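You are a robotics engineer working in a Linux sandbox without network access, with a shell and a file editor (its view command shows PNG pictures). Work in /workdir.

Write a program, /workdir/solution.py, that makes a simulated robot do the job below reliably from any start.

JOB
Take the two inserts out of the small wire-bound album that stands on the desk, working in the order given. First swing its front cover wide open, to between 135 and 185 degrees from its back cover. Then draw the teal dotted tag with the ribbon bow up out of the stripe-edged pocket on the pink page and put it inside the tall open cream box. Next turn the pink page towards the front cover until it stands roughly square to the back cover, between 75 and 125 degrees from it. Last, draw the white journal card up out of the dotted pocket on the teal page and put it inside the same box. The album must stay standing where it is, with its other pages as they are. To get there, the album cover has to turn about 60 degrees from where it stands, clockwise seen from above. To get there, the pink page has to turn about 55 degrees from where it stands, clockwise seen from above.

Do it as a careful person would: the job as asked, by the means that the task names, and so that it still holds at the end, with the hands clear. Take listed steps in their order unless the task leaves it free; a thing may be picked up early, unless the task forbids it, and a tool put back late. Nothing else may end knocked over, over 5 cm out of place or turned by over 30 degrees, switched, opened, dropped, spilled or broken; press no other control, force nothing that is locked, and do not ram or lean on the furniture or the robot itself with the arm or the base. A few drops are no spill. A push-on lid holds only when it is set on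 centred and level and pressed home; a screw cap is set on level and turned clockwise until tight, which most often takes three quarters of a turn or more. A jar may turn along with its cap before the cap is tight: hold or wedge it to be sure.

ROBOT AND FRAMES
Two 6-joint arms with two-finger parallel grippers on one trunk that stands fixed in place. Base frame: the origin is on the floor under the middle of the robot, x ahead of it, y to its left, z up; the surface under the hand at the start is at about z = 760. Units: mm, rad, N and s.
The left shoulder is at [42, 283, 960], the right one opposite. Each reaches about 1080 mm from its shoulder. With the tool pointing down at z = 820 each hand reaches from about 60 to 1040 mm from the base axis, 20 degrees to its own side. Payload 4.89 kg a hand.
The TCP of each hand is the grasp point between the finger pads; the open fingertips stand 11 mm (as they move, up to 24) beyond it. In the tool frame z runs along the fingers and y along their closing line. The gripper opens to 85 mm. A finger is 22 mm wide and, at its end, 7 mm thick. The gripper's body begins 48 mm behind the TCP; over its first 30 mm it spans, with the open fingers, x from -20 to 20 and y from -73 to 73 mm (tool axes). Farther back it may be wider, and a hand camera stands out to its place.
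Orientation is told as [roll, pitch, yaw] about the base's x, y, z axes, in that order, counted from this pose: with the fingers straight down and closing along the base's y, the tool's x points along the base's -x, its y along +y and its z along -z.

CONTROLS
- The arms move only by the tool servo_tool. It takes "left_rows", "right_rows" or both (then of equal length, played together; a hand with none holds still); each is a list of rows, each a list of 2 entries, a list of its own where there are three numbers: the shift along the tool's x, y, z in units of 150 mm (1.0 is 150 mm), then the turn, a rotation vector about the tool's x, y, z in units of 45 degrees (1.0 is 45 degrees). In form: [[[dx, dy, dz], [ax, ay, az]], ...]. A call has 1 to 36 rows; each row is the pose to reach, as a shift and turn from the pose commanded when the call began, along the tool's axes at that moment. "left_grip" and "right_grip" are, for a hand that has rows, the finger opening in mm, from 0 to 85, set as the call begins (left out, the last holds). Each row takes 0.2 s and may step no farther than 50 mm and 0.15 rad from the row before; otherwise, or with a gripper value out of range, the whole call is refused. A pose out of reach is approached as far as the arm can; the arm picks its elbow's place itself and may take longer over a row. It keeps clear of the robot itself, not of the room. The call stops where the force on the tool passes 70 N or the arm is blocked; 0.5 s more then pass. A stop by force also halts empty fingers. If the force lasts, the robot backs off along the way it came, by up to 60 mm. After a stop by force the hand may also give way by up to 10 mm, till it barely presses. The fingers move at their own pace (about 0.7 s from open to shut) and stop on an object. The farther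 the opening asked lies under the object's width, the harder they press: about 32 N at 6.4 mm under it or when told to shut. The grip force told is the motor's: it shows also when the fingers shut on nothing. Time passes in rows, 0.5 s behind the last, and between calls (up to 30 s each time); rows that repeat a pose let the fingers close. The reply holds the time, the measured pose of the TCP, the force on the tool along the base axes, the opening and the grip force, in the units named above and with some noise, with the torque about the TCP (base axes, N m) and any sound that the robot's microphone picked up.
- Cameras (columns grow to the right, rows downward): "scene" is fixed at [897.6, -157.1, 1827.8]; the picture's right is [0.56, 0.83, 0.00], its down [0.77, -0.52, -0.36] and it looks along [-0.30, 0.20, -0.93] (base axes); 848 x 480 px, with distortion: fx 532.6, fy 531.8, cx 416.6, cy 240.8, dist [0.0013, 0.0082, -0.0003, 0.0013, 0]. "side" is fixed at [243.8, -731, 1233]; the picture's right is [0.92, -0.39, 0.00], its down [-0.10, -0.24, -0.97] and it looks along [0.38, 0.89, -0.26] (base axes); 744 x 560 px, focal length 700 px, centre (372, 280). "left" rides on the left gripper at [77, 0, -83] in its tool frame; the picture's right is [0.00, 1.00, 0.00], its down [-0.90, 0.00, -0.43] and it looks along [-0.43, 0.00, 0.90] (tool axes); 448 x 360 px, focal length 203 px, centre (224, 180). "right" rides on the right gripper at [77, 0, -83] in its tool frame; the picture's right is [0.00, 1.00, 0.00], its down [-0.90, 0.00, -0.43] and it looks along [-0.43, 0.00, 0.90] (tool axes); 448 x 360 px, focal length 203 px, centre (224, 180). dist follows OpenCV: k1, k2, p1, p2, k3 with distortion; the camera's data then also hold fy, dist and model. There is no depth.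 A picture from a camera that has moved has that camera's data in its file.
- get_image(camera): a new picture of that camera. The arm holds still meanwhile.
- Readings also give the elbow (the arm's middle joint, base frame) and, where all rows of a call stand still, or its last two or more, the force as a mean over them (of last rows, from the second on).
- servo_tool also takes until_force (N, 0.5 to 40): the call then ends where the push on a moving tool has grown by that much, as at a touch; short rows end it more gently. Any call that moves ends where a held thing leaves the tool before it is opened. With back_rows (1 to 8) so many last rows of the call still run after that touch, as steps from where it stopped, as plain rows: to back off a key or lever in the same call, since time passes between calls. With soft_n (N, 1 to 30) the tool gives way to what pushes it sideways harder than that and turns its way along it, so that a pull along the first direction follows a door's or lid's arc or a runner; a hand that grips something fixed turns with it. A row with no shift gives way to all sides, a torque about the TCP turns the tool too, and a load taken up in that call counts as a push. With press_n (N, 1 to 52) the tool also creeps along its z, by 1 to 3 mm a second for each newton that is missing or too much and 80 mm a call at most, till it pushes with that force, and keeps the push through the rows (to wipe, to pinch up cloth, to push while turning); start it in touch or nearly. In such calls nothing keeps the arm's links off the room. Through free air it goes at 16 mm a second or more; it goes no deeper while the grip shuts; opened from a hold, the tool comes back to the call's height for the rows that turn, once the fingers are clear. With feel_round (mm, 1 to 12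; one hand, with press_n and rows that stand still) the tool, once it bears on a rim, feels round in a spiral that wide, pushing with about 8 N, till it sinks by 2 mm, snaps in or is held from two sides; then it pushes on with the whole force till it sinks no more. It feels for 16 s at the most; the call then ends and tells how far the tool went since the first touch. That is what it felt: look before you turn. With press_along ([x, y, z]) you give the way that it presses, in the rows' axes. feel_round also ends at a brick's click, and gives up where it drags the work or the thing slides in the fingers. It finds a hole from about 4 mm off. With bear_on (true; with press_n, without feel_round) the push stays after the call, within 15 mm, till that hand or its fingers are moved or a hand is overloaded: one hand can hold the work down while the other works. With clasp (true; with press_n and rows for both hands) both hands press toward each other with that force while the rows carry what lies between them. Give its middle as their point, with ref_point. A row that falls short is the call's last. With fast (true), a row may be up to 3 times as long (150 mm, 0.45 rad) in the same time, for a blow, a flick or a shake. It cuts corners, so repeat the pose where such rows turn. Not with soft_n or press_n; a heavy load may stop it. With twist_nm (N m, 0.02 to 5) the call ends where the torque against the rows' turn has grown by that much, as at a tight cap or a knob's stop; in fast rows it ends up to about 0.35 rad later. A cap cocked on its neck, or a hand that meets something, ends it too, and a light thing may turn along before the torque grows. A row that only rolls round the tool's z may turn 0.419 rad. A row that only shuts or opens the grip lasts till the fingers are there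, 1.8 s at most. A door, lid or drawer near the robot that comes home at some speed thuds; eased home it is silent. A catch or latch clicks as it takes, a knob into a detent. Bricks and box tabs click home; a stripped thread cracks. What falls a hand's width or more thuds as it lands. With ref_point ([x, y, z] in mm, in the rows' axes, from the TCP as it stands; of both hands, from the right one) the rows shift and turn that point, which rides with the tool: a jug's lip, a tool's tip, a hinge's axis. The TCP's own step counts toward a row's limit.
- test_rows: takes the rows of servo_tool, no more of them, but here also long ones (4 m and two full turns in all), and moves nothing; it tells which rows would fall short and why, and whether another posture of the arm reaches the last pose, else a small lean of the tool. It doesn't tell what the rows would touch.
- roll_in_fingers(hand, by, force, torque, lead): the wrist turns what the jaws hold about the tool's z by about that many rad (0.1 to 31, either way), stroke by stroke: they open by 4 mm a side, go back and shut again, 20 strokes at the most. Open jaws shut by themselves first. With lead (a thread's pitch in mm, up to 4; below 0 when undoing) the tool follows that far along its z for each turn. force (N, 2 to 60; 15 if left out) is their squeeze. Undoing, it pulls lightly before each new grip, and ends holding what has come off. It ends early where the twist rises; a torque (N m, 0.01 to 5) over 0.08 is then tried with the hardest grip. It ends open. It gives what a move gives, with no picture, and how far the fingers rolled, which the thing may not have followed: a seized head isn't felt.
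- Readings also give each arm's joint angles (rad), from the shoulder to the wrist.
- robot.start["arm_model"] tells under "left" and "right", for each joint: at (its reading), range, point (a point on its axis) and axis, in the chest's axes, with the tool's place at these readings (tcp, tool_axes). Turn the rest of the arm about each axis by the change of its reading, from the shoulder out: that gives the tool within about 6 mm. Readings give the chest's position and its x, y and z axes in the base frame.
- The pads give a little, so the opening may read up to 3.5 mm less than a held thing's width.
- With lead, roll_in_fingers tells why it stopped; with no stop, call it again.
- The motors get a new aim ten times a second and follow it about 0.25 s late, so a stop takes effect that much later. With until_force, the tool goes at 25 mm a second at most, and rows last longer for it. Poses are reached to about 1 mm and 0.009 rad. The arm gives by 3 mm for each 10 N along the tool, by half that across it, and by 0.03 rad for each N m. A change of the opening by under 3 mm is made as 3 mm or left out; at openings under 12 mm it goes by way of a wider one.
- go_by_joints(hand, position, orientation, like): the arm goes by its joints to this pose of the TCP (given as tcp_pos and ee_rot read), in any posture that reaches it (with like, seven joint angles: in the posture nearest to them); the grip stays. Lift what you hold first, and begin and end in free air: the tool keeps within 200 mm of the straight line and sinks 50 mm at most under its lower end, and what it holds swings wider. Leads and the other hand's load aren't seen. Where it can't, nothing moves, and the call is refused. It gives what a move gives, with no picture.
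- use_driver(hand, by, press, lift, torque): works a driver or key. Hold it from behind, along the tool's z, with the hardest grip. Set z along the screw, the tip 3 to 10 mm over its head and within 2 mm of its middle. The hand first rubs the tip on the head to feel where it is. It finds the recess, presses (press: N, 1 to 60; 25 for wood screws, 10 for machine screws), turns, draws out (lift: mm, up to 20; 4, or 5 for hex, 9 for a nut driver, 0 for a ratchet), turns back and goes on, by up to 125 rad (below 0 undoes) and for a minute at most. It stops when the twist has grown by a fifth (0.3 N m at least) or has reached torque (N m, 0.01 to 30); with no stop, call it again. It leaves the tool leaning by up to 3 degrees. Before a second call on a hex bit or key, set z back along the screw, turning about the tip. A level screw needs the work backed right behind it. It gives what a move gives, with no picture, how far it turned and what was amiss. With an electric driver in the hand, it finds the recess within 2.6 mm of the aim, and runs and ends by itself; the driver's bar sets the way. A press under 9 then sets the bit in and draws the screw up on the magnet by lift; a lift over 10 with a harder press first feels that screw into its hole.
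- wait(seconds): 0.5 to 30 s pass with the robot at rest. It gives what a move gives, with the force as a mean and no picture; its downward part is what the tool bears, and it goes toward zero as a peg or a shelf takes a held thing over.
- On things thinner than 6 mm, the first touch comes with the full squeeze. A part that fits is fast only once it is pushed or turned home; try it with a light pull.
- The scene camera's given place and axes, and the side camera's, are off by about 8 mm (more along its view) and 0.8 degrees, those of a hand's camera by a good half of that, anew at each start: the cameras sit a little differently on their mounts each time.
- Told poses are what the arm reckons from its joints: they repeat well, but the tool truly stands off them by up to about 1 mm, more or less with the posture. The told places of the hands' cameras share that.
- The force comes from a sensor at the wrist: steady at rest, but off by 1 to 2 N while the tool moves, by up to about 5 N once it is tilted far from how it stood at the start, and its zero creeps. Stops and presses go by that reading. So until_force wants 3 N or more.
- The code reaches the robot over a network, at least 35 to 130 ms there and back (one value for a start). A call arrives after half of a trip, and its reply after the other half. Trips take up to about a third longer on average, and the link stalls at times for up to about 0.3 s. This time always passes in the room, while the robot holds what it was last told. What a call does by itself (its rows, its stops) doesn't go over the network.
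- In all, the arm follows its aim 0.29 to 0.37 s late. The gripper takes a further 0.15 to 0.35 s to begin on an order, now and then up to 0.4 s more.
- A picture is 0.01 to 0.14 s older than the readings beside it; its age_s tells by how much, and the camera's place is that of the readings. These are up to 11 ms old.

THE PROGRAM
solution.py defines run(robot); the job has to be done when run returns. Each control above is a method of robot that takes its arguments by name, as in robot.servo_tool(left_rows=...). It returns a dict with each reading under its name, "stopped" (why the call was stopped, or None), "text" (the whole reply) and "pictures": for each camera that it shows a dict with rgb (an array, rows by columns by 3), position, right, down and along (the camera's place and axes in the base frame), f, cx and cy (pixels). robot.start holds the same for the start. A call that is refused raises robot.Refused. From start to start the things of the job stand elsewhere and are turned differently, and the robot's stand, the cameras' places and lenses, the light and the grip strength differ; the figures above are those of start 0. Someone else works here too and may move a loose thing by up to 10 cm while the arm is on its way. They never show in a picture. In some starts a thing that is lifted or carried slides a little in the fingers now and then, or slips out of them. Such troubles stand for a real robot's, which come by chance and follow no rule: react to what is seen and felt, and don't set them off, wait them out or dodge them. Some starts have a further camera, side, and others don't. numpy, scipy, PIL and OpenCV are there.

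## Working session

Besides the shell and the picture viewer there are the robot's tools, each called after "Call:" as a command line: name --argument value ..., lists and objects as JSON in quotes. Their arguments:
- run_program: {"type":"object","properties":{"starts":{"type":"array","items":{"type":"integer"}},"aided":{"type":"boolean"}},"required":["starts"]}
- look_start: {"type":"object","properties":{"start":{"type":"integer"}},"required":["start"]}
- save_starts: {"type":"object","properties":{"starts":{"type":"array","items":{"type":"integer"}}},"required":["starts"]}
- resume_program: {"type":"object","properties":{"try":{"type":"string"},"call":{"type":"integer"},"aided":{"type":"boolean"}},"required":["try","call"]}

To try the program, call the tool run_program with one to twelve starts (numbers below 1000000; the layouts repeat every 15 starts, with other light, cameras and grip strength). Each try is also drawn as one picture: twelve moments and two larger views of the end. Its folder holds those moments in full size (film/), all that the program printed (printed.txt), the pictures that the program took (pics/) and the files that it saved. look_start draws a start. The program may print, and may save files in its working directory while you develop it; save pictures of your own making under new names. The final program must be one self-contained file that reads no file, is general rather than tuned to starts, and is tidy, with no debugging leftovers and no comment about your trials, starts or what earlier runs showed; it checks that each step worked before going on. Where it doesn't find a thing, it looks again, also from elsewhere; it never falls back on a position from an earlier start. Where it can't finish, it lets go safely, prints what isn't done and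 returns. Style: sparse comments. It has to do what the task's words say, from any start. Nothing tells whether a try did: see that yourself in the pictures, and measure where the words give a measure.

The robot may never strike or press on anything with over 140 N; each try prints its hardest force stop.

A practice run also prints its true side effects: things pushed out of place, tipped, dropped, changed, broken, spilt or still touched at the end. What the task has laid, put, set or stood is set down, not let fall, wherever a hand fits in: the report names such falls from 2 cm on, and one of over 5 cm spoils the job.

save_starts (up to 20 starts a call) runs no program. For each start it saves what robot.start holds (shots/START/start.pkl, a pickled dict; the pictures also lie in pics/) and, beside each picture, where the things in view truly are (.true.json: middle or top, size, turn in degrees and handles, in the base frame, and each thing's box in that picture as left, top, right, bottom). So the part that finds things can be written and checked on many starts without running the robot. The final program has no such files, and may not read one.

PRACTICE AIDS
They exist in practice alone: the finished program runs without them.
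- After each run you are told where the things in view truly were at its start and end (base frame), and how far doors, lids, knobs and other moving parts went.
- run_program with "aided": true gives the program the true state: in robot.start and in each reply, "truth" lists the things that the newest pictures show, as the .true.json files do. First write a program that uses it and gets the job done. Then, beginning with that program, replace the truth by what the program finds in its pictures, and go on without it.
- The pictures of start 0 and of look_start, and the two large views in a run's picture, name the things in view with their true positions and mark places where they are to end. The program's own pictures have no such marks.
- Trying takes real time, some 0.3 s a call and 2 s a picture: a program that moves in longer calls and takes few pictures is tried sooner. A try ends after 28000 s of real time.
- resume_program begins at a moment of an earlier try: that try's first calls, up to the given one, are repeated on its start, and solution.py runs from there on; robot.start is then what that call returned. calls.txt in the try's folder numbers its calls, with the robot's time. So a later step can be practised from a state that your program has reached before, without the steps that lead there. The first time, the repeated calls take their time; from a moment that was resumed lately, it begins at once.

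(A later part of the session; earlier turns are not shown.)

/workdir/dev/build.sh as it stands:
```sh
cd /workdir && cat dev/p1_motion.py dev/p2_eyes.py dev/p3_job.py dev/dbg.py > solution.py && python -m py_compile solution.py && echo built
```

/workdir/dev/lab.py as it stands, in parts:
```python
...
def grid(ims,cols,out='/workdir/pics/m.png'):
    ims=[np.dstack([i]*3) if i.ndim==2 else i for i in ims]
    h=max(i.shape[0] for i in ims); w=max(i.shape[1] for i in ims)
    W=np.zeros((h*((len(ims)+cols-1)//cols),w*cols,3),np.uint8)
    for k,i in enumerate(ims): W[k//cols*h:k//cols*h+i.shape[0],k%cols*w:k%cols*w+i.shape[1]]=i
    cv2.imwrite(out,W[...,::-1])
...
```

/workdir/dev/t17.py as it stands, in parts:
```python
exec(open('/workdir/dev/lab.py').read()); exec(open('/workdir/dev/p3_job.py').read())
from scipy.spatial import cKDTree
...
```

Call:
run_program --starts '[105,106,107,108,109,110,111,112,113,114,115,116]'

```text
start 105: the program ran to its end; ended at 283 s after 145 calls; force stops 0; side effects: none; picture: runs/040_start105/film.png
truly, at the start (base frame, mm): album cover middle [826.0, 135.0, 822.0], turned to 100.0 degrees (shut 0.0, open 194.0); dotted tag middle [890.0, 80.0, 840.0], turned -125.0 degrees; photo box middle [521.0, -136.0, 848.0], turned 136.0 degrees; pink page middle [875.0, 55.0, 820.0], turned to 45.0 degrees (shut 0.0, open 186.0); journal card middle [937.0, 1.0, 848.0], turned -86.0 degrees; lamp shade middle [950.0, 434.0, 1289.0], turned to 0.0 degrees (shut 0.0, open 360.0); metal table lamp middle [950.0, 434.0, 1081.0], turned -90.0 degrees
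truly, at the end (base frame, mm): album cover middle [864.0, 210.0, 822.0], turned to 149.9 degrees (shut 0.0, open 194.0); dotted tag middle [484.0, -118.0, 766.0], turned 54.0 degrees; photo box middle [521.0, -136.0, 848.0], turned 136.0 degrees; pink page middle [835.0, 131.0, 820.0], turned to 101.3 degrees (shut 0.0, open 186.0); journal card middle [487.0, -104.0, 766.0], turned 46.0 degrees; scrapbook layout middle [1055.0, -85.0, 913.0], turned -90.0 degrees; teal page middle [938.0, 31.0, 823.0], turned to 5.8 degrees (shut 0.0, open 182.0); gold dotted page middle [946.0, 34.0, 826.0], turned to 2.4 degrees (shut 0.0, open 178.0); scrapbook album middle [944.0, 38.0, 822.0], turned -90.0 degrees; pencil middle [1150.0, 80.0, 1194.0], turned -84.0 degrees; white paint bottle middle [996.0, -340.0, 810.0], turned -112.0 degrees; buttons drawer middle [1221.0, -152.0, 1109.0], slid to 0.0 (shut 0.0, open 240.0); brads drawer middle [1221.0, -152.0, 1009.0], slid to -0.0 (shut 0.0, open 240.0); marker cap middle [1199.0, 35.0, 1199.0], turned 0.0 degrees; gold drawer middle [1221.0, 10.0, 1109.0], slid to 0.0 (shut 0.0, open 240.0); clips drawer middle [1221.0, 10.0, 1009.0], slid to -0.0 (shut 0.0, open 240.0)
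truly, parts that move: album cover turns from 0 (shut) to 194 (open) degrees: 100 at the start, 100 to 150 on the way, 149.9 at the end; pink page turns from 0 (shut) to 186 (open) degrees: 45 at the start, 44.8 to 101.3 on the way, 101.3 at the end; lamp shade turns from 0 (shut) to 360 (open) degrees: 0 at the start, 0 to 0 on the way, 0 at the end; teal page turns from 0 (shut) to 182 (open) degrees: 6.8 at the start, 5.8 to 6.8 on the way, 5.8 at the end; gold dotted page turns from 0 (shut) to 178 (open) degrees: 3.2 at the start, 2.4 to 3.2 on the way, 2.4 at the end; clips drawer slides from 0 (shut) to 240 (open) mm: -0 at the start, -0 to -0 on the way, -0 at the end; gold drawer slides from 0 (shut) to 240 (open) mm: 0 at the start, 0 to 0 on the way, 0 at the end; twine drawer slides from 0 (shut) to 240 (open) mm: 0 at the start, 0 to 0 on the way, 0 at the end

start 106: the program ran to its end; ended at 282 s after 143 calls; force stops 0; side effects: none; picture: runs/040_start106/film.png
truly, at the start (base frame, mm): album cover middle [826.0, 135.0, 822.0], turned to 100.0 degrees (shut 0.0, open 194.0); dotted tag middle [890.0, 80.0, 840.0], turned -125.0 degrees; photo box middle [504.0, -192.0, 848.0], turned 113.0 degrees; pink page middle [875.0, 55.0, 820.0], turned to 45.0 degrees (shut 0.0, open 186.0); journal card middle [937.0, 1.0, 848.0], turned -86.0 degrees; lamp shade middle [950.0, 434.0, 1289.0], turned to 0.0 degrees (shut 0.0, open 360.0)
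truly, at the end (base frame, mm): album cover middle [864.0, 210.0, 822.0], turned to 149.6 degrees (shut 0.0, open 194.0); dotted tag middle [477.0, -161.0, 766.0], turned 32.0 degrees; photo box middle [504.0, -192.0, 848.0], turned 113.0 degrees; pink page middle [836.0, 130.0, 820.0], turned to 100.7 degrees (shut 0.0, open 186.0); journal card middle [484.0, -151.0, 766.0], turned 24.0 degrees; scrapbook layout middle [1055.0, -85.0, 913.0], turned -90.0 degrees; teal page middle [937.0, 31.0, 823.0], turned to 6.3 degrees (shut 0.0, open 182.0); gold dotted page middle [946.0, 34.0, 826.0], turned to 2.4 degrees (shut 0.0, open 178.0); scrapbook album middle [944.0, 38.0, 822.0], turned -90.0 degrees; glue stick middle [1160.0, -60.0, 1231.0], turned -90.0 degrees; lid middle [996.0, -340.0, 856.0], turned -112.0 degrees; glue stick cap middle [1160.0, -60.0, 1271.0], turned -90.0 degrees; pencil middle [1150.0, 80.0, 1194.0], turned -84.0 degrees; white paint bottle middle [996.0, -340.0, 810.0], turned -112.0 degrees; buttons drawer middle [1221.0, -152.0, 1109.0], slid to 0.0 (shut 0.0, open 240.0); lid middle [1012.0, -386.0, 856.0], turned -80.0 degrees
truly, parts that move: album cover turns from 0 (shut) to 194 (open) degrees: 100 at the start, 100 to 149.8 on the way, 149.6 at the end; pink page turns from 0 (shut) to 186 (open) degrees: 45 at the start, 44.9 to 100.7 on the way, 100.7 at the end; lamp shade turns from 0 (shut) to 360 (open) degrees: 0 at the start, 0 to 0 on the way, 0 at the end; teal page turns from 0 (shut) to 182 (open) degrees: 6.8 at the start, 6.3 to 6.9 on the way, 6.3 at the end; gold dotted page turns from 0 (shut) to 178 (open) degrees: 3.2 at the start, 2.4 to 3.2 on the way, 2.4 at the end; clips drawer slides from 0 (shut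) to 240 (open) mm: -0 at the start, -0 to -0 on the way, -0 at the end; gold drawer slides from 0 (shut) to 240 (open) mm: 0 at the start, 0 to 0 on the way, 0 at the end; twine drawer slides from 0 (shut) to 240 (open) mm: 0 at the start, 0 to 0 on the way, 0 at the end

start 107: the program ran to its end; ended at 278 s after 145 calls; force stops 0; side effects: none; picture: runs/040_start107/film.png
truly, at the start (base frame, mm): album cover middle [826.0, 135.0, 822.0], turned to 100.0 degrees (shut 0.0, open 194.0); dotted tag middle [890.0, 80.0, 840.0], turned -125.0 degrees; photo box middle [518.0, -291.0, 848.0], turned 124.0 degrees; pink page middle [875.0, 55.0, 820.0], turned to 45.0 degrees (shut 0.0, open 186.0); journal card middle [937.0, 1.0, 848.0], turned -86.0 degrees
truly, at the end (base frame, mm): album cover middle [865.0, 211.0, 822.0], turned to 150.3 degrees (shut 0.0, open 194.0); dotted tag middle [493.0, -260.0, 766.0], turned 41.0 degrees; photo box middle [518.0, -291.0, 848.0], turned 124.0 degrees; pink page middle [835.0, 132.0, 820.0], turned to 101.4 degrees (shut 0.0, open 186.0); journal card middle [551.0, -328.0, 766.0], turned -147.0 degrees; scrapbook layout middle [1055.0, -85.0, 913.0], turned -90.0 degrees; teal page middle [937.0, 32.0, 823.0], turned to 6.1 degrees (shut 0.0, open 182.0); gold dotted page middle [946.0, 34.0, 826.0], turned to 2.5 degrees (shut 0.0, open 178.0); scrapbook album middle [944.0, 38.0, 822.0], turned -90.0 degrees; glue stick middle [1160.0, -60.0, 1231.0], turned -90.0 degrees; lid middle [996.0, -340.0, 856.0], turned -112.0 degrees; glue stick cap middle [1160.0, -60.0, 1271.0], turned -90.0 degrees; pencil middle [1150.0, 80.0, 1194.0], turned -84.0 degrees; buttons drawer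 middle [1221.0, -152.0, 1109.0], slid to 0.0 (shut 0.0, open 240.0); white paint bottle middle [996.0, -340.0, 810.0], turned -112.0 degrees; lid middle [1012.0, -386.0, 856.0], turned -80.0 degrees
truly, parts that move: album cover turns from 0 (shut) to 194 (open) degrees: 100 at the start, 100 to 150.4 on the way, 150.3 at the end; pink page turns from 0 (shut) to 186 (open) degrees: 45 at the start, 44.9 to 101.4 on the way, 101.4 at the end; teal page turns from 0 (shut) to 182 (open) degrees: 6.8 at the start, 6.1 to 6.8 on the way, 6.1 at the end; gold dotted page turns from 0 (shut) to 178 (open) degrees: 3.2 at the start, 2.5 to 3.2 on the way, 2.5 at the end; clips drawer slides from 0 (shut) to 240 (open) mm: -0 at the start, -0 to -0 on the way, -0 at the end; gold drawer slides from 0 (shut) to 240 (open) mm: 0 at the start, 0 to 0 on the way, 0 at the end; twine drawer slides from 0 (shut) to 240 (open) mm: 0 at the start, 0 to 0 on the way, 0 at the end; brads drawer slides from 0 (shut) to 240 (open) mm: -0 at the start, -0 to -0 on the way, -0 at the end

start 108: the program ran to its end; ended at 282 s after 143 calls; force stops 0; side effects: none; picture: runs/040_start108/film.png
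truly, at the start (base frame, mm): album cover middle [776.0, 135.0, 822.0], turned to 100.0 degrees (shut 0.0, open 194.0); dotted tag middle [840.0, 81.0, 840.0], turned -125.0 degrees; photo box middle [626.0, -67.0, 848.0], turned 155.0 degrees; pink page middle [825.0, 56.0, 820.0], turned to 45.0 degrees (shut 0.0, open 186.0); journal card middle [887.0, 1.0, 848.0], turned -86.0 degrees
truly, at the end (base frame, mm): album cover middle [814.0, 210.0, 822.0], turned to 149.7 degrees (shut 0.0, open 194.0); dotted tag middle [597.0, -39.0, 765.0], turned -126.0 degrees; photo box middle [626.0, -67.0, 848.0], turned 155.0 degrees; pink page middle [785.0, 129.0, 820.0], turned to 100.1 degrees (shut 0.0, open 186.0); journal card middle [668.0, -87.0, 766.0], turned -116.0 degrees; scrapbook layout middle [1005.0, -85.0, 913.0], turned -90.0 degrees; teal page middle [887.0, 32.0, 823.0], turned to 6.4 degrees (shut 0.0, open 182.0); gold dotted page middle [896.0, 34.0, 826.0], turned to 2.8 degrees (shut 0.0, open 178.0); scrapbook album middle [894.0, 38.0, 822.0], turned -89.0 degrees; lid middle [946.0, -340.0, 856.0], turned -112.0 degrees; white paint bottle middle [946.0, -340.0, 810.0], turned -112.0 degrees; buttons drawer middle [1171.0, -152.0, 1109.0], slid to 0.0 (shut 0.0, open 240.0); lid middle [962.0, -386.0, 856.0], turned -80.0 degrees; brads drawer middle [1171.0, -152.0, 1009.0], slid to -0.0 (shut 0.0, open 240.0); gold drawer middle [1171.0, 11.0, 1109.0], slid to 0.0 (shut 0.0, open 240.0); lamp shade middle [900.0, 434.0, 1289.0], turned to 0.0 degrees (shut 0.0, open 360.0)
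truly, parts that move: album cover turns from 0 (shut) to 194 (open) degrees: 100 at the start, 100 to 149.9 on the way, 149.7 at the end; pink page turns from 0 (shut) to 186 (open) degrees: 45 at the start, 45 to 100.1 on the way, 100.1 at the end; lamp shade turns from 0 (shut) to 360 (open) degrees: 0 at the start, 0 to 0 on the way, 0 at the end; teal page turns from 0 (shut) to 182 (open) degrees: 6.8 at the start, 6.4 to 6.8 on the way, 6.4 at the end; gold dotted page turns from 0 (shut) to 178 (open) degrees: 3.2 at the start, 2.8 to 3.2 on the way, 2.8 at the end; gold drawer slides from 0 (shut) to 240 (open) mm: 0 at the start, 0 to 0 on the way, 0 at the end; buttons drawer slides from 0 (shut) to 240 (open) mm: 0 at the start, 0 to 0 on the way, 0 at the end; clips drawer slides from 0 (shut) to 240 (open) mm: -0 at the start, -0 to -0 on the way, -0 at the end

start 109: the program ran to its end; ended at 272 s after 145 calls; force stops 0; side effects: none; picture: runs/040_start109/film.png
truly, at the start (base frame, mm): album cover middle [826.0, 85.0, 822.0], turned to 100.0 degrees (shut 0.0, open 194.0); dotted tag middle [890.0, 31.0, 840.0], turned -125.0 degrees; photo box middle [582.0, -358.0, 848.0], turned 38.0 degrees; pink page middle [875.0, 6.0, 820.0], turned to 45.0 degrees (shut 0.0, open 186.0); journal card middle [937.0, -49.0, 848.0], turned -86.0 degrees
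truly, at the end (base frame, mm): album cover middle [863.0, 159.0, 822.0], turned to 149.0 degrees (shut 0.0, open 194.0); dotted tag middle [603.0, -323.0, 766.0], turned -43.0 degrees; photo box middle [582.0, -358.0, 848.0], turned 38.0 degrees; pink page middle [836.0, 81.0, 820.0], turned to 100.9 degrees (shut 0.0, open 186.0); journal card middle [617.0, -327.0, 766.0], turned -52.0 degrees; scrapbook layout middle [1055.0, -135.0, 913.0], turned -90.0 degrees; teal page middle [937.0, -19.0, 823.0], turned to 6.5 degrees (shut 0.0, open 182.0); gold dotted page middle [946.0, -16.0, 826.0], turned to 2.4 degrees (shut 0.0, open 178.0); scrapbook album middle [944.0, -12.0, 822.0], turned -90.0 degrees; glue stick middle [1160.0, -110.0, 1231.0], turned -90.0 degrees; lid middle [996.0, -390.0, 856.0], turned -112.0 degrees; pencil middle [1150.0, 30.0, 1194.0], turned -84.0 degrees; glue stick cap middle [1160.0, -110.0, 1271.0], turned -90.0 degrees; white paint bottle middle [996.0, -390.0, 810.0], turned -112.0 degrees; buttons drawer middle [1221.0, -202.0, 1109.0], slid to 0.0 (shut 0.0, open 240.0); lid middle [1012.0, -436.0, 856.0], turned -80.0 degrees
truly, parts that move: album cover turns from 0 (shut) to 194 (open) degrees: 100 at the start, 100 to 149.3 on the way, 149 at the end; pink page turns from 0 (shut) to 186 (open) degrees: 45 at the start, 44.8 to 100.9 on the way, 100.9 at the end; teal page turns from 0 (shut) to 182 (open) degrees: 6.8 at the start, 6.4 to 6.9 on the way, 6.5 at the end; gold dotted page turns from 0 (shut) to 178 (open) degrees: 3.2 at the start, 2.4 to 3.2 on the way, 2.4 at the end; clips drawer slides from 0 (shut) to 240 (open) mm: -0 at the start, -0 to -0 on the way, -0 at the end; gold drawer slides from 0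 (shut) to 240 (open) mm: 0 at the start, 0 to 0 on the way, 0 at the end; twine drawer slides from 0 (shut) to 240 (open) mm: 0 at the start, 0 to 0 on the way, 0 at the end; brads drawer slides from 0 (shut) to 240 (open) mm: -0 at the start, -0 to -0 on the way, -0 at the end

start 110: the program ran to its end; ended at 273 s after 143 calls; force stops 0; side effects: none; picture: runs/040_start110/film.png
truly, at the start (base frame, mm): album cover middle [826.0, 135.0, 822.0], turned to 100.0 degrees (shut 0.0, open 194.0); dotted tag middle [890.0, 80.0, 840.0], turned -125.0 degrees; photo box middle [521.0, -288.0, 848.0], turned 85.0 degrees; pink page middle [875.0, 55.0, 820.0], turned to 45.0 degrees (shut 0.0, open 186.0); journal card middle [937.0, 1.0, 848.0], turned -86.0 degrees
truly, at the end (base frame, mm): album cover middle [862.0, 209.0, 822.0], turned to 148.6 degrees (shut 0.0, open 194.0); dotted tag middle [506.0, -247.0, 766.0], turned 2.0 degrees; photo box middle [521.0, -288.0, 848.0], turned 85.0 degrees; pink page middle [835.0, 129.0, 820.0], turned to 100.1 degrees (shut 0.0, open 186.0); journal card middle [525.0, -242.0, 766.0], turned -4.0 degrees; scrapbook layout middle [1055.0, -85.0, 913.0], turned -90.0 degrees; teal page middle [935.0, 31.0, 823.0], turned to 7.2 degrees (shut 0.0, open 182.0); gold dotted page middle [946.0, 34.0, 826.0], turned to 2.3 degrees (shut 0.0, open 178.0); scrapbook album middle [944.0, 38.0, 822.0], turned -90.0 degrees; glue stick middle [1160.0, -60.0, 1231.0], turned -90.0 degrees; lid middle [996.0, -340.0, 856.0], turned -112.0 degrees; glue stick cap middle [1160.0, -60.0, 1271.0], turned -90.0 degrees; pencil middle [1150.0, 80.0, 1194.0], turned -84.0 degrees; white paint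 bottle middle [996.0, -340.0, 810.0], turned -112.0 degrees; buttons drawer middle [1221.0, -152.0, 1109.0], slid to 0.0 (shut 0.0, open 240.0); lid middle [1012.0, -386.0, 856.0], turned -80.0 degrees
truly, parts that move: album cover turns from 0 (shut) to 194 (open) degrees: 100 at the start, 100 to 148.7 on the way, 148.6 at the end; pink page turns from 0 (shut) to 186 (open) degrees: 45 at the start, 44.9 to 100.1 on the way, 100.1 at the end; teal page turns from 0 (shut) to 182 (open) degrees: 6.8 at the start, 6.3 to 7.3 on the way, 7.2 at the end; gold dotted page turns from 0 (shut) to 178 (open) degrees: 3.2 at the start, 2.3 to 3.2 on the way, 2.3 at the end; clips drawer slides from 0 (shut) to 240 (open) mm: -0 at the start, -0 to -0 on the way, -0 at the end; gold drawer slides from 0 (shut) to 240 (open) mm: 0 at the start, 0 to 0 on the way, 0 at the end; twine drawer slides from 0 (shut) to 240 (open) mm: 0 at the start, 0 to 0 on the way, 0 at the end; brads drawer slides from 0 (shut) to 240 (open) mm: -0 at the start, -0 to -0 on the way, -0 at the end

start 111: the program ran to its end; ended at 302 s after 155 calls; force stops 0; side effects: none; picture: runs/040_start111/film.png
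truly, at the start (base frame, mm): album cover middle [826.0, 185.0, 822.0], turned to 100.0 degrees (shut 0.0, open 194.0); dotted tag middle [890.0, 130.0, 840.0], turned -125.0 degrees; photo box middle [574.0, -240.0, 848.0], turned -4.0 degrees; pink page middle [875.0, 105.0, 820.0], turned to 45.0 degrees (shut 0.0, open 186.0); journal card middle [937.0, 51.0, 848.0], turned -86.0 degrees; lamp shade middle [950.0, 484.0, 1289.0], turned to 0.0 degrees (shut 0.0, open 360.0)
truly, at the end (base frame, mm): album cover middle [863.0, 259.0, 822.0], turned to 149.0 degrees (shut 0.0, open 194.0); dotted tag middle [614.0, -227.0, 766.0], turned -88.0 degrees; photo box middle [574.0, -240.0, 848.0], turned -4.0 degrees; pink page middle [836.0, 182.0, 820.0], turned to 101.5 degrees (shut 0.0, open 186.0); journal card middle [527.0, -241.0, 766.0], turned -95.0 degrees; scrapbook layout middle [1055.0, -35.0, 913.0], turned -90.0 degrees; teal page middle [932.0, 81.0, 823.0], turned to 9.0 degrees (shut 0.0, open 182.0); gold dotted page middle [947.0, 84.0, 826.0], turned to 2.1 degrees (shut 0.0, open 178.0); scrapbook album middle [944.0, 88.0, 822.0], turned -90.0 degrees; lid middle [996.0, -290.0, 856.0], turned -112.0 degrees; glue stick middle [1160.0, -10.0, 1231.0], turned -90.0 degrees; glue stick cap middle [1160.0, -10.0, 1271.0], turned -90.0 degrees; pencil middle [1150.0, 130.0, 1194.0], turned -84.0 degrees; white paint bottle middle [996.0, -290.0, 810.0], turned -112.0 degrees; lid middle [1012.0, -336.0, 856.0], turned -80.0 degrees; buttons drawer middle [1221.0, -102.0, 1109.0], slid to 0.0 (shut 0.0, open 240.0)
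truly, parts that move: album cover turns from 0 (shut) to 194 (open) degrees: 100 at the start, 100 to 149.2 on the way, 149 at the end; pink page turns from 0 (shut) to 186 (open) degrees: 45 at the start, 44.3 to 101.5 on the way, 101.5 at the end; lamp shade turns from 0 (shut) to 360 (open) degrees: 0 at the start, 0 to 0 on the way, 0 at the end; teal page turns from 0 (shut) to 182 (open) degrees: 6.8 at the start, 6.3 to 9.7 on the way, 9 at the end; gold dotted page turns from 0 (shut) to 178 (open) degrees: 3.2 at the start, 2.1 to 3.2 on the way, 2.1 at the end; clips drawer slides from 0 (shut) to 240 (open) mm: -0 at the start, -0 to -0 on the way, -0 at the end; gold drawer slides from 0 (shut) to 240 (open) mm: 0 at the start, 0 to 0 on the way, 0 at the end; twine drawer slides from 0 (shut) to 240 (open) mm: 0 at the start, 0 to 0 on the way, 0 at the end

start 112: the program ran to its end; ended at 274 s after 143 calls; force stops 0; side effects: none; picture: runs/040_start112/film.png
truly, at the start (base frame, mm): album cover middle [776.0, 135.0, 822.0], turned to 100.0 degrees (shut 0.0, open 194.0); dotted tag middle [840.0, 81.0, 840.0], turned -125.0 degrees; photo box middle [461.0, -75.0, 848.0], turned 89.0 degrees; pink page middle [825.0, 56.0, 820.0], turned to 45.0 degrees (shut 0.0, open 186.0); journal card middle [887.0, 1.0, 848.0], turned -86.0 degrees; lamp shade middle [900.0, 434.0, 1289.0], turned to 0.0 degrees (shut 0.0, open 360.0)
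truly, at the end (base frame, mm): album cover middle [813.0, 210.0, 822.0], turned to 149.2 degrees (shut 0.0, open 194.0); dotted tag middle [447.0, -36.0, 766.0], turned 9.0 degrees; photo box middle [461.0, -75.0, 848.0], turned 89.0 degrees; pink page middle [785.0, 130.0, 820.0], turned to 100.2 degrees (shut 0.0, open 186.0); journal card middle [459.0, -30.0, 766.0], turned -1.0 degrees; scrapbook layout middle [1005.0, -85.0, 913.0], turned -90.0 degrees; teal page middle [886.0, 31.0, 823.0], turned to 6.7 degrees (shut 0.0, open 182.0); gold dotted page middle [896.0, 34.0, 826.0], turned to 2.2 degrees (shut 0.0, open 178.0); scrapbook album middle [894.0, 38.0, 822.0], turned -90.0 degrees; lid middle [946.0, -340.0, 856.0], turned -112.0 degrees; glue stick middle [1110.0, -60.0, 1231.0], turned -90.0 degrees; glue stick cap middle [1110.0, -60.0, 1271.0], turned -90.0 degrees; pencil middle [1100.0, 80.0, 1194.0], turned -84.0 degrees; white paint bottle middle [946.0, -340.0, 810.0], turned -112.0 degrees; lid middle [962.0, -386.0, 856.0], turned -80.0 degrees; buttons drawer middle [1171.0, -152.0, 1109.0], slid to 0.0 (shut 0.0, open 240.0)
truly, parts that move: album cover turns from 0 (shut) to 194 (open) degrees: 100 at the start, 100 to 149.3 on the way, 149.2 at the end; pink page turns from 0 (shut) to 186 (open) degrees: 45 at the start, 44.8 to 100.2 on the way, 100.2 at the end; lamp shade turns from 0 (shut) to 360 (open) degrees: 0 at the start, 0 to 0 on the way, 0 at the end; teal page turns from 0 (shut) to 182 (open) degrees: 6.8 at the start, 6 to 6.9 on the way, 6.7 at the end; gold dotted page turns from 0 (shut) to 178 (open) degrees: 3.2 at the start, 2.2 to 3.2 on the way, 2.2 at the end; gold drawer slides from 0 (shut) to 240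 (open) mm: 0 at the start, 0 to 0 on the way, 0 at the end; buttons drawer slides from 0 (shut) to 240 (open) mm: 0 at the start, 0 to 0 on the way, 0 at the end; clips drawer slides from 0 (shut) to 240 (open) mm: -0 at the start, -0 to -0 on the way, -0 at the end

start 113: the program ran to its end; ended at 286 s after 143 calls; force stops 0; side effects: none; picture: runs/040_start113/film.png
truly, at the start (base frame, mm): album cover middle [776.0, 185.0, 822.0], turned to 100.0 degrees (shut 0.0, open 194.0); dotted tag middle [840.0, 131.0, 840.0], turned -125.0 degrees; photo box middle [640.0, -17.0, 848.0], turned -49.0 degrees; pink page middle [825.0, 106.0, 820.0], turned to 45.0 degrees (shut 0.0, open 186.0); journal card middle [887.0, 51.0, 848.0], turned -86.0 degrees
truly, at the end (base frame, mm): album cover middle [814.0, 261.0, 822.0], turned to 150.2 degrees (shut 0.0, open 194.0); dotted tag middle [623.0, 20.0, 765.0], turned -147.0 degrees; photo box middle [640.0, -17.0, 848.0], turned -49.0 degrees; pink page middle [785.0, 181.0, 820.0], turned to 101.2 degrees (shut 0.0, open 186.0); journal card middle [669.0, -53.0, 766.0], turned 41.0 degrees; scrapbook layout middle [1005.0, -35.0, 913.0], turned -90.0 degrees; teal page middle [887.0, 82.0, 823.0], turned to 6.4 degrees (shut 0.0, open 182.0); gold dotted page middle [897.0, 84.0, 826.0], turned to 2.2 degrees (shut 0.0, open 178.0); scrapbook album middle [894.0, 88.0, 822.0], turned -89.0 degrees; lid middle [946.0, -290.0, 856.0], turned -112.0 degrees; glue stick middle [1110.0, -10.0, 1231.0], turned -90.0 degrees; glue stick cap middle [1110.0, -10.0, 1271.0], turned -90.0 degrees; pencil middle [1100.0, 130.0, 1194.0], turned -84.0 degrees; white paint bottle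 middle [946.0, -290.0, 810.0], turned -112.0 degrees; buttons drawer middle [1171.0, -102.0, 1109.0], slid to 0.0 (shut 0.0, open 240.0); lid middle [962.0, -336.0, 856.0], turned -80.0 degrees
truly, parts that move: album cover turns from 0 (shut) to 194 (open) degrees: 100 at the start, 100 to 150.4 on the way, 150.2 at the end; pink page turns from 0 (shut) to 186 (open) degrees: 45 at the start, 44.9 to 101.2 on the way, 101.2 at the end; lamp shade turns from 0 (shut) to 360 (open) degrees: 0 at the start, 0 to 0 on the way, 0 at the end; teal page turns from 0 (shut) to 182 (open) degrees: 6.8 at the start, 6.1 to 6.8 on the way, 6.4 at the end; gold dotted page turns from 0 (shut) to 178 (open) degrees: 3.2 at the start, 2.2 to 3.2 on the way, 2.2 at the end; buttons drawer slides from 0 (shut) to 240 (open) mm: 0 at the start, 0 to 0 on the way, 0 at the end; gold drawer slides from 0 (shut) to 240 (open) mm: 0 at the start, 0 to 0 on the way, 0 at the end; clips drawer slides from 0 (shut) to 240 (open) mm: -0 at the start, -0 to -0 on the way, -0 at the end

start 114: the program ran to its end; ended at 279 s after 143 calls; force stops 0; side effects: none; picture: runs/040_start114/film.png
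truly, at the start (base frame, mm): album cover middle [776.0, 85.0, 822.0], turned to 100.0 degrees (shut 0.0, open 194.0); dotted tag middle [840.0, 31.0, 840.0], turned -125.0 degrees; photo box middle [534.0, -546.0, 848.0], turned 120.0 degrees; pink page middle [825.0, 6.0, 820.0], turned to 45.0 degrees (shut 0.0, open 186.0); journal card middle [887.0, -49.0, 848.0], turned -86.0 degrees; lamp shade middle [900.0, 384.0, 1289.0], turned to 0.0 degrees (shut 0.0, open 360.0)
truly, at the end (base frame, mm): album cover middle [813.0, 159.0, 822.0], turned to 148.9 degrees (shut 0.0, open 194.0); dotted tag middle [530.0, -505.0, 765.0], turned -161.0 degrees; photo box middle [534.0, -546.0, 848.0], turned 120.0 degrees; pink page middle [786.0, 79.0, 820.0], turned to 99.7 degrees (shut 0.0, open 186.0); journal card middle [560.0, -585.0, 766.0], turned -152.0 degrees; scrapbook layout middle [1005.0, -135.0, 913.0], turned -90.0 degrees; teal page middle [887.0, -18.0, 823.0], turned to 6.4 degrees (shut 0.0, open 182.0); gold dotted page middle [897.0, -16.0, 826.0], turned to 2.2 degrees (shut 0.0, open 178.0); scrapbook album middle [894.0, -12.0, 822.0], turned -90.0 degrees; glue stick middle [1110.0, -110.0, 1231.0], turned -90.0 degrees; lid middle [946.0, -390.0, 856.0], turned -112.0 degrees; pencil middle [1100.0, 30.0, 1194.0], turned -84.0 degrees; glue stick cap middle [1110.0, -110.0, 1271.0], turned -90.0 degrees; white paint bottle middle [946.0, -390.0, 810.0], turned -112.0 degrees; lamp shade middle [900.0, 384.0, 1289.0], turned to 0.0 degrees (shut 0.0, open 360.0); buttons drawer middle [1171.0, -202.0, 1109.0], slid to 0.0 (shut 0.0, open 240.0)
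truly, parts that move: album cover turns from 0 (shut) to 194 (open) degrees: 100 at the start, 100 to 148.9 on the way, 148.9 at the end; pink page turns from 0 (shut) to 186 (open) degrees: 45 at the start, 44.9 to 99.7 on the way, 99.7 at the end; lamp shade turns from 0 (shut) to 360 (open) degrees: 0 at the start, 0 to 0 on the way, 0 at the end; teal page turns from 0 (shut) to 182 (open) degrees: 6.8 at the start, 6 to 6.8 on the way, 6.4 at the end; gold dotted page turns from 0 (shut) to 178 (open) degrees: 3.2 at the start, 2.2 to 3.2 on the way, 2.2 at the end; gold drawer slides from 0 (shut) to 240 (open) mm: 0 at the start, 0 to 0 on the way, 0 at the end; clips drawer slides from 0 (shut) to 240 (open) mm: -0 at the start, -0 to -0 on the way, -0 at the end; twine drawer slides from 0 (shut) to 240 (open) mm: 0 at the start, 0 to 0 on the way, 0 at the end

start 115: the program ran to its end; ended at 317 s after 160 calls; force stops 0; side effects: none; picture: runs/040_start115/film.png
truly, at the start (base frame, mm): album cover middle [876.0, 135.0, 822.0], turned to 100.0 degrees (shut 0.0, open 194.0); dotted tag middle [940.0, 81.0, 840.0], turned -125.0 degrees; photo box middle [557.0, -216.0, 848.0], turned 68.0 degrees; pink page middle [925.0, 56.0, 820.0], turned to 45.0 degrees (shut 0.0, open 186.0); journal card middle [987.0, 1.0, 848.0], turned -86.0 degrees
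truly, at the end (base frame, mm): album cover middle [912.0, 209.0, 822.0], turned to 149.5 degrees (shut 0.0, open 194.0); dotted tag middle [559.0, -175.0, 766.0], turned -13.0 degrees; photo box middle [557.0, -216.0, 848.0], turned 68.0 degrees; pink page middle [885.0, 130.0, 820.0], turned to 101.0 degrees (shut 0.0, open 186.0); journal card middle [570.0, -172.0, 766.0], turned -22.0 degrees; teal page middle [984.0, 31.0, 823.0], turned to 8.3 degrees (shut 0.0, open 182.0); scrapbook layout middle [1105.0, -85.0, 913.0], turned -90.0 degrees; gold dotted page middle [996.0, 34.0, 826.0], turned to 2.9 degrees (shut 0.0, open 178.0); scrapbook album middle [995.0, 38.0, 822.0], turned -89.0 degrees; lid middle [1046.0, -340.0, 856.0], turned -112.0 degrees; glue stick middle [1210.0, -60.0, 1231.0], turned -90.0 degrees; blank chipboard tag middle [838.0, -390.0, 764.0], turned -87.0 degrees; white paint bottle middle [1046.0, -340.0, 810.0], turned -112.0 degrees; lid middle [1062.0, -386.0, 856.0], turned -80.0 degrees; glue stick cap middle [1210.0, -60.0, 1271.0], turned -90.0 degrees; pencil middle [1200.0, 80.0, 1194.0], turned -84.0 degrees
truly, parts that move: album cover turns from 0 (shut) to 194 (open) degrees: 100 at the start, 100 to 149.5 on the way, 149.5 at the end; pink page turns from 0 (shut) to 186 (open) degrees: 45 at the start, 44.9 to 101 on the way, 101 at the end; teal page turns from 0 (shut) to 182 (open) degrees: 6.8 at the start, 6.4 to 15.3 on the way, 8.3 at the end; gold dotted page turns from 0 (shut) to 178 (open) degrees: 3.2 at the start, 2.6 to 3.2 on the way, 2.9 at the end; clips drawer slides from 0 (shut) to 240 (open) mm: -0 at the start, -0 to -0 on the way, -0 at the end; gold drawer slides from 0 (shut) to 240 (open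) mm: 0 at the start, 0 to 0 on the way, 0 at the end; twine drawer slides from 0 (shut) to 240 (open) mm: 0 at the start, 0 to 0 on the way, 0 at the end; brads drawer slides from 0 (shut) to 240 (open) mm: -0 at the start, -0 to -0 on the way, -0 at the end

start 116: the program ran to its end; ended at 289 s after 147 calls; force stops 0; side effects: none; picture: runs/040_start116/film.png
truly, at the start (base frame, mm): album cover middle [826.0, 135.0, 822.0], turned to 100.0 degrees (shut 0.0, open 194.0); dotted tag middle [890.0, 80.0, 840.0], turned -125.0 degrees; photo box middle [566.0, -188.0, 848.0], turned 115.0 degrees; pink page middle [875.0, 55.0, 820.0], turned to 45.0 degrees (shut 0.0, open 186.0); journal card middle [937.0, 1.0, 848.0], turned -86.0 degrees
truly, at the end (base frame, mm): album cover middle [864.0, 210.0, 822.0], turned to 149.8 degrees (shut 0.0, open 194.0); dotted tag middle [536.0, -160.0, 766.0], turned 34.0 degrees; photo box middle [566.0, -188.0, 848.0], turned 115.0 degrees; pink page middle [836.0, 132.0, 820.0], turned to 101.5 degrees (shut 0.0, open 186.0); journal card middle [582.0, -231.0, 766.0], turned 25.0 degrees; scrapbook layout middle [1055.0, -85.0, 913.0], turned -90.0 degrees; teal page middle [938.0, 31.0, 823.0], turned to 6.0 degrees (shut 0.0, open 182.0); gold dotted page middle [946.0, 34.0, 826.0], turned to 2.4 degrees (shut 0.0, open 178.0); scrapbook album middle [944.0, 38.0, 822.0], turned -90.0 degrees; glue stick middle [1160.0, -60.0, 1231.0], turned -90.0 degrees; lid middle [996.0, -340.0, 856.0], turned -112.0 degrees; glue stick cap middle [1160.0, -60.0, 1271.0], turned -90.0 degrees; pencil middle [1150.0, 80.0, 1194.0], turned -84.0 degrees; white paint bottle middle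 [996.0, -340.0, 810.0], turned -112.0 degrees; buttons drawer middle [1221.0, -152.0, 1109.0], slid to 0.0 (shut 0.0, open 240.0); lid middle [1012.0, -386.0, 856.0], turned -80.0 degrees
truly, parts that move: album cover turns from 0 (shut) to 194 (open) degrees: 100 at the start, 100 to 150.1 on the way, 149.8 at the end; pink page turns from 0 (shut) to 186 (open) degrees: 45 at the start, 44.8 to 101.5 on the way, 101.5 at the end; teal page turns from 0 (shut) to 182 (open) degrees: 6.8 at the start, 6 to 6.8 on the way, 6 at the end; gold dotted page turns from 0 (shut) to 178 (open) degrees: 3.2 at the start, 2.4 to 3.2 on the way, 2.4 at the end; clips drawer slides from 0 (shut) to 240 (open) mm: -0 at the start, -0 to -0 on the way, -0 at the end; gold drawer slides from 0 (shut) to 240 (open) mm: 0 at the start, 0 to 0 on the way, 0 at the end; twine drawer slides from 0 (shut) to 240 (open) mm: 0 at the start, 0 to 0 on the way, 0 at the end; brads drawer slides from 0 (shut) to 240 (open) mm: -0 at the start, -0 to -0 on the way, -0 at the end
```

```bash
cd /workdir; cp solution.py dev/good_040.py; cat runs/040_*/printed.txt | head; python - <<'E'
exec(open('dev/lab.py').read())
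ims=[]
for r in sorted(glob.glob('runs/040_start*')):
    im=cv2.imread(sorted(glob.glob(r+'/film/*'))[-1])[...,::-1]; im=cv2.resize(im,(480,300)).copy()
    cv2.putText(im,r[-3:],(5,25),0,0.8,(255,255,0),2); ims.append(im)
grid(ims,3)
E
```

```text
(no output)
```

View /workdir/pics/m.png

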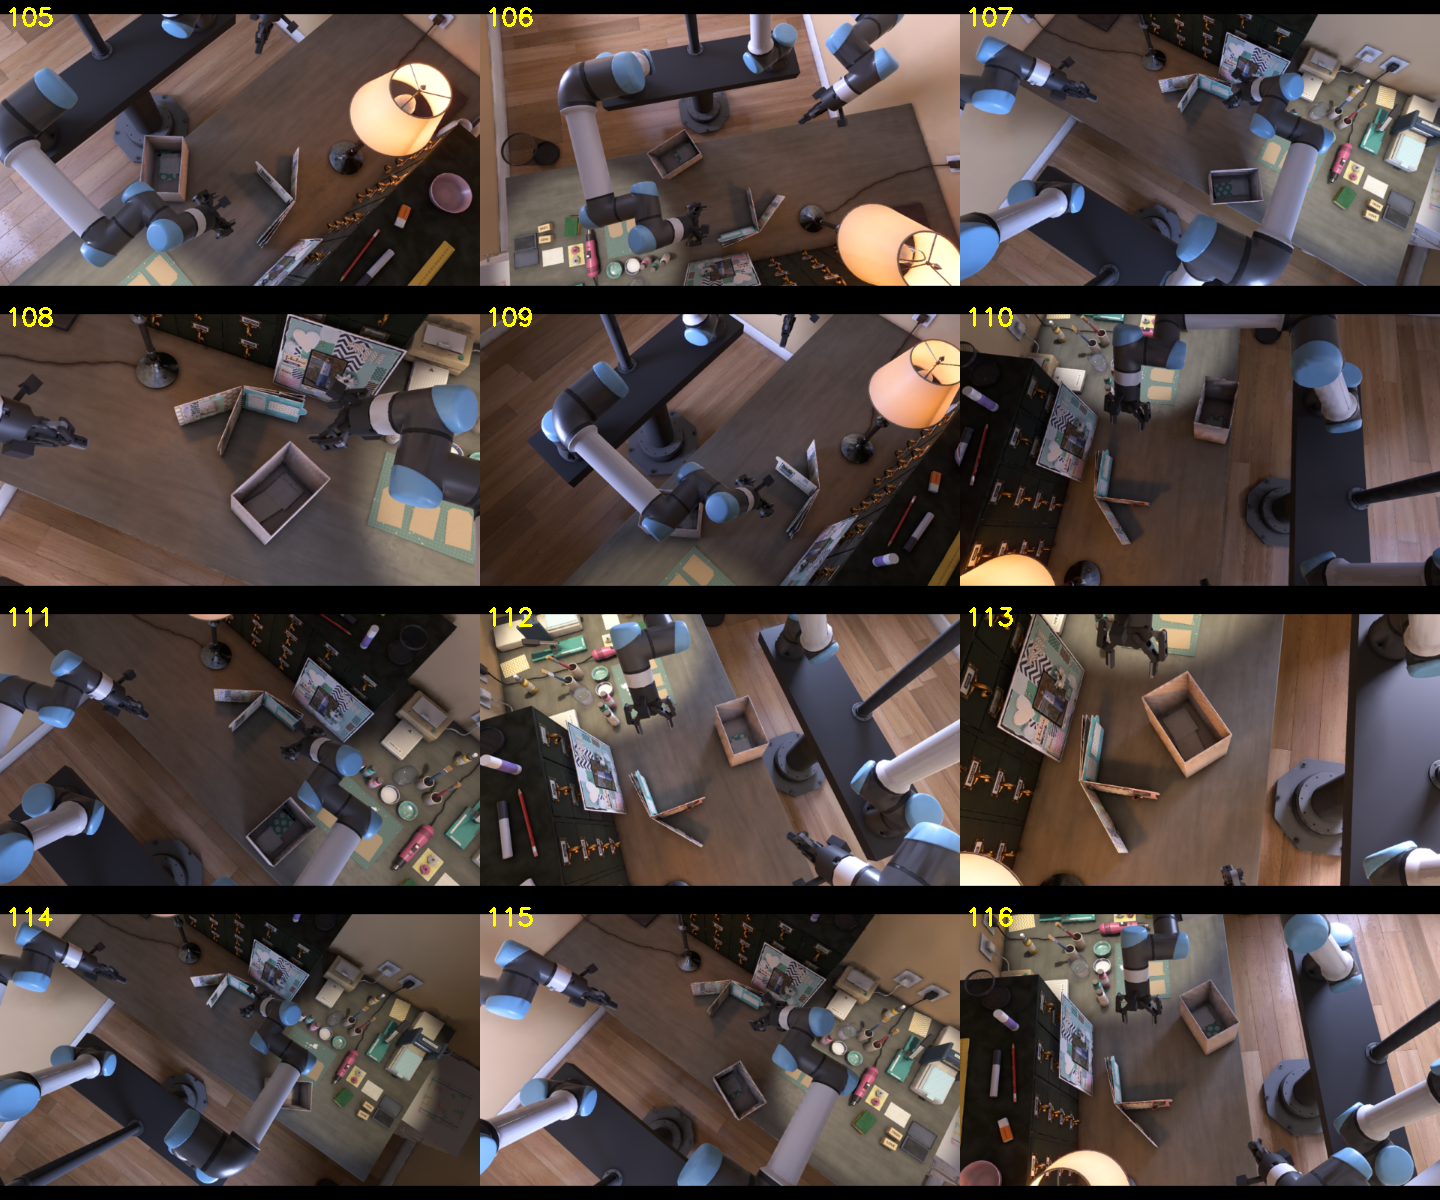

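```bash
cd /workdir; sh dev/build.sh
```

```text
built
```

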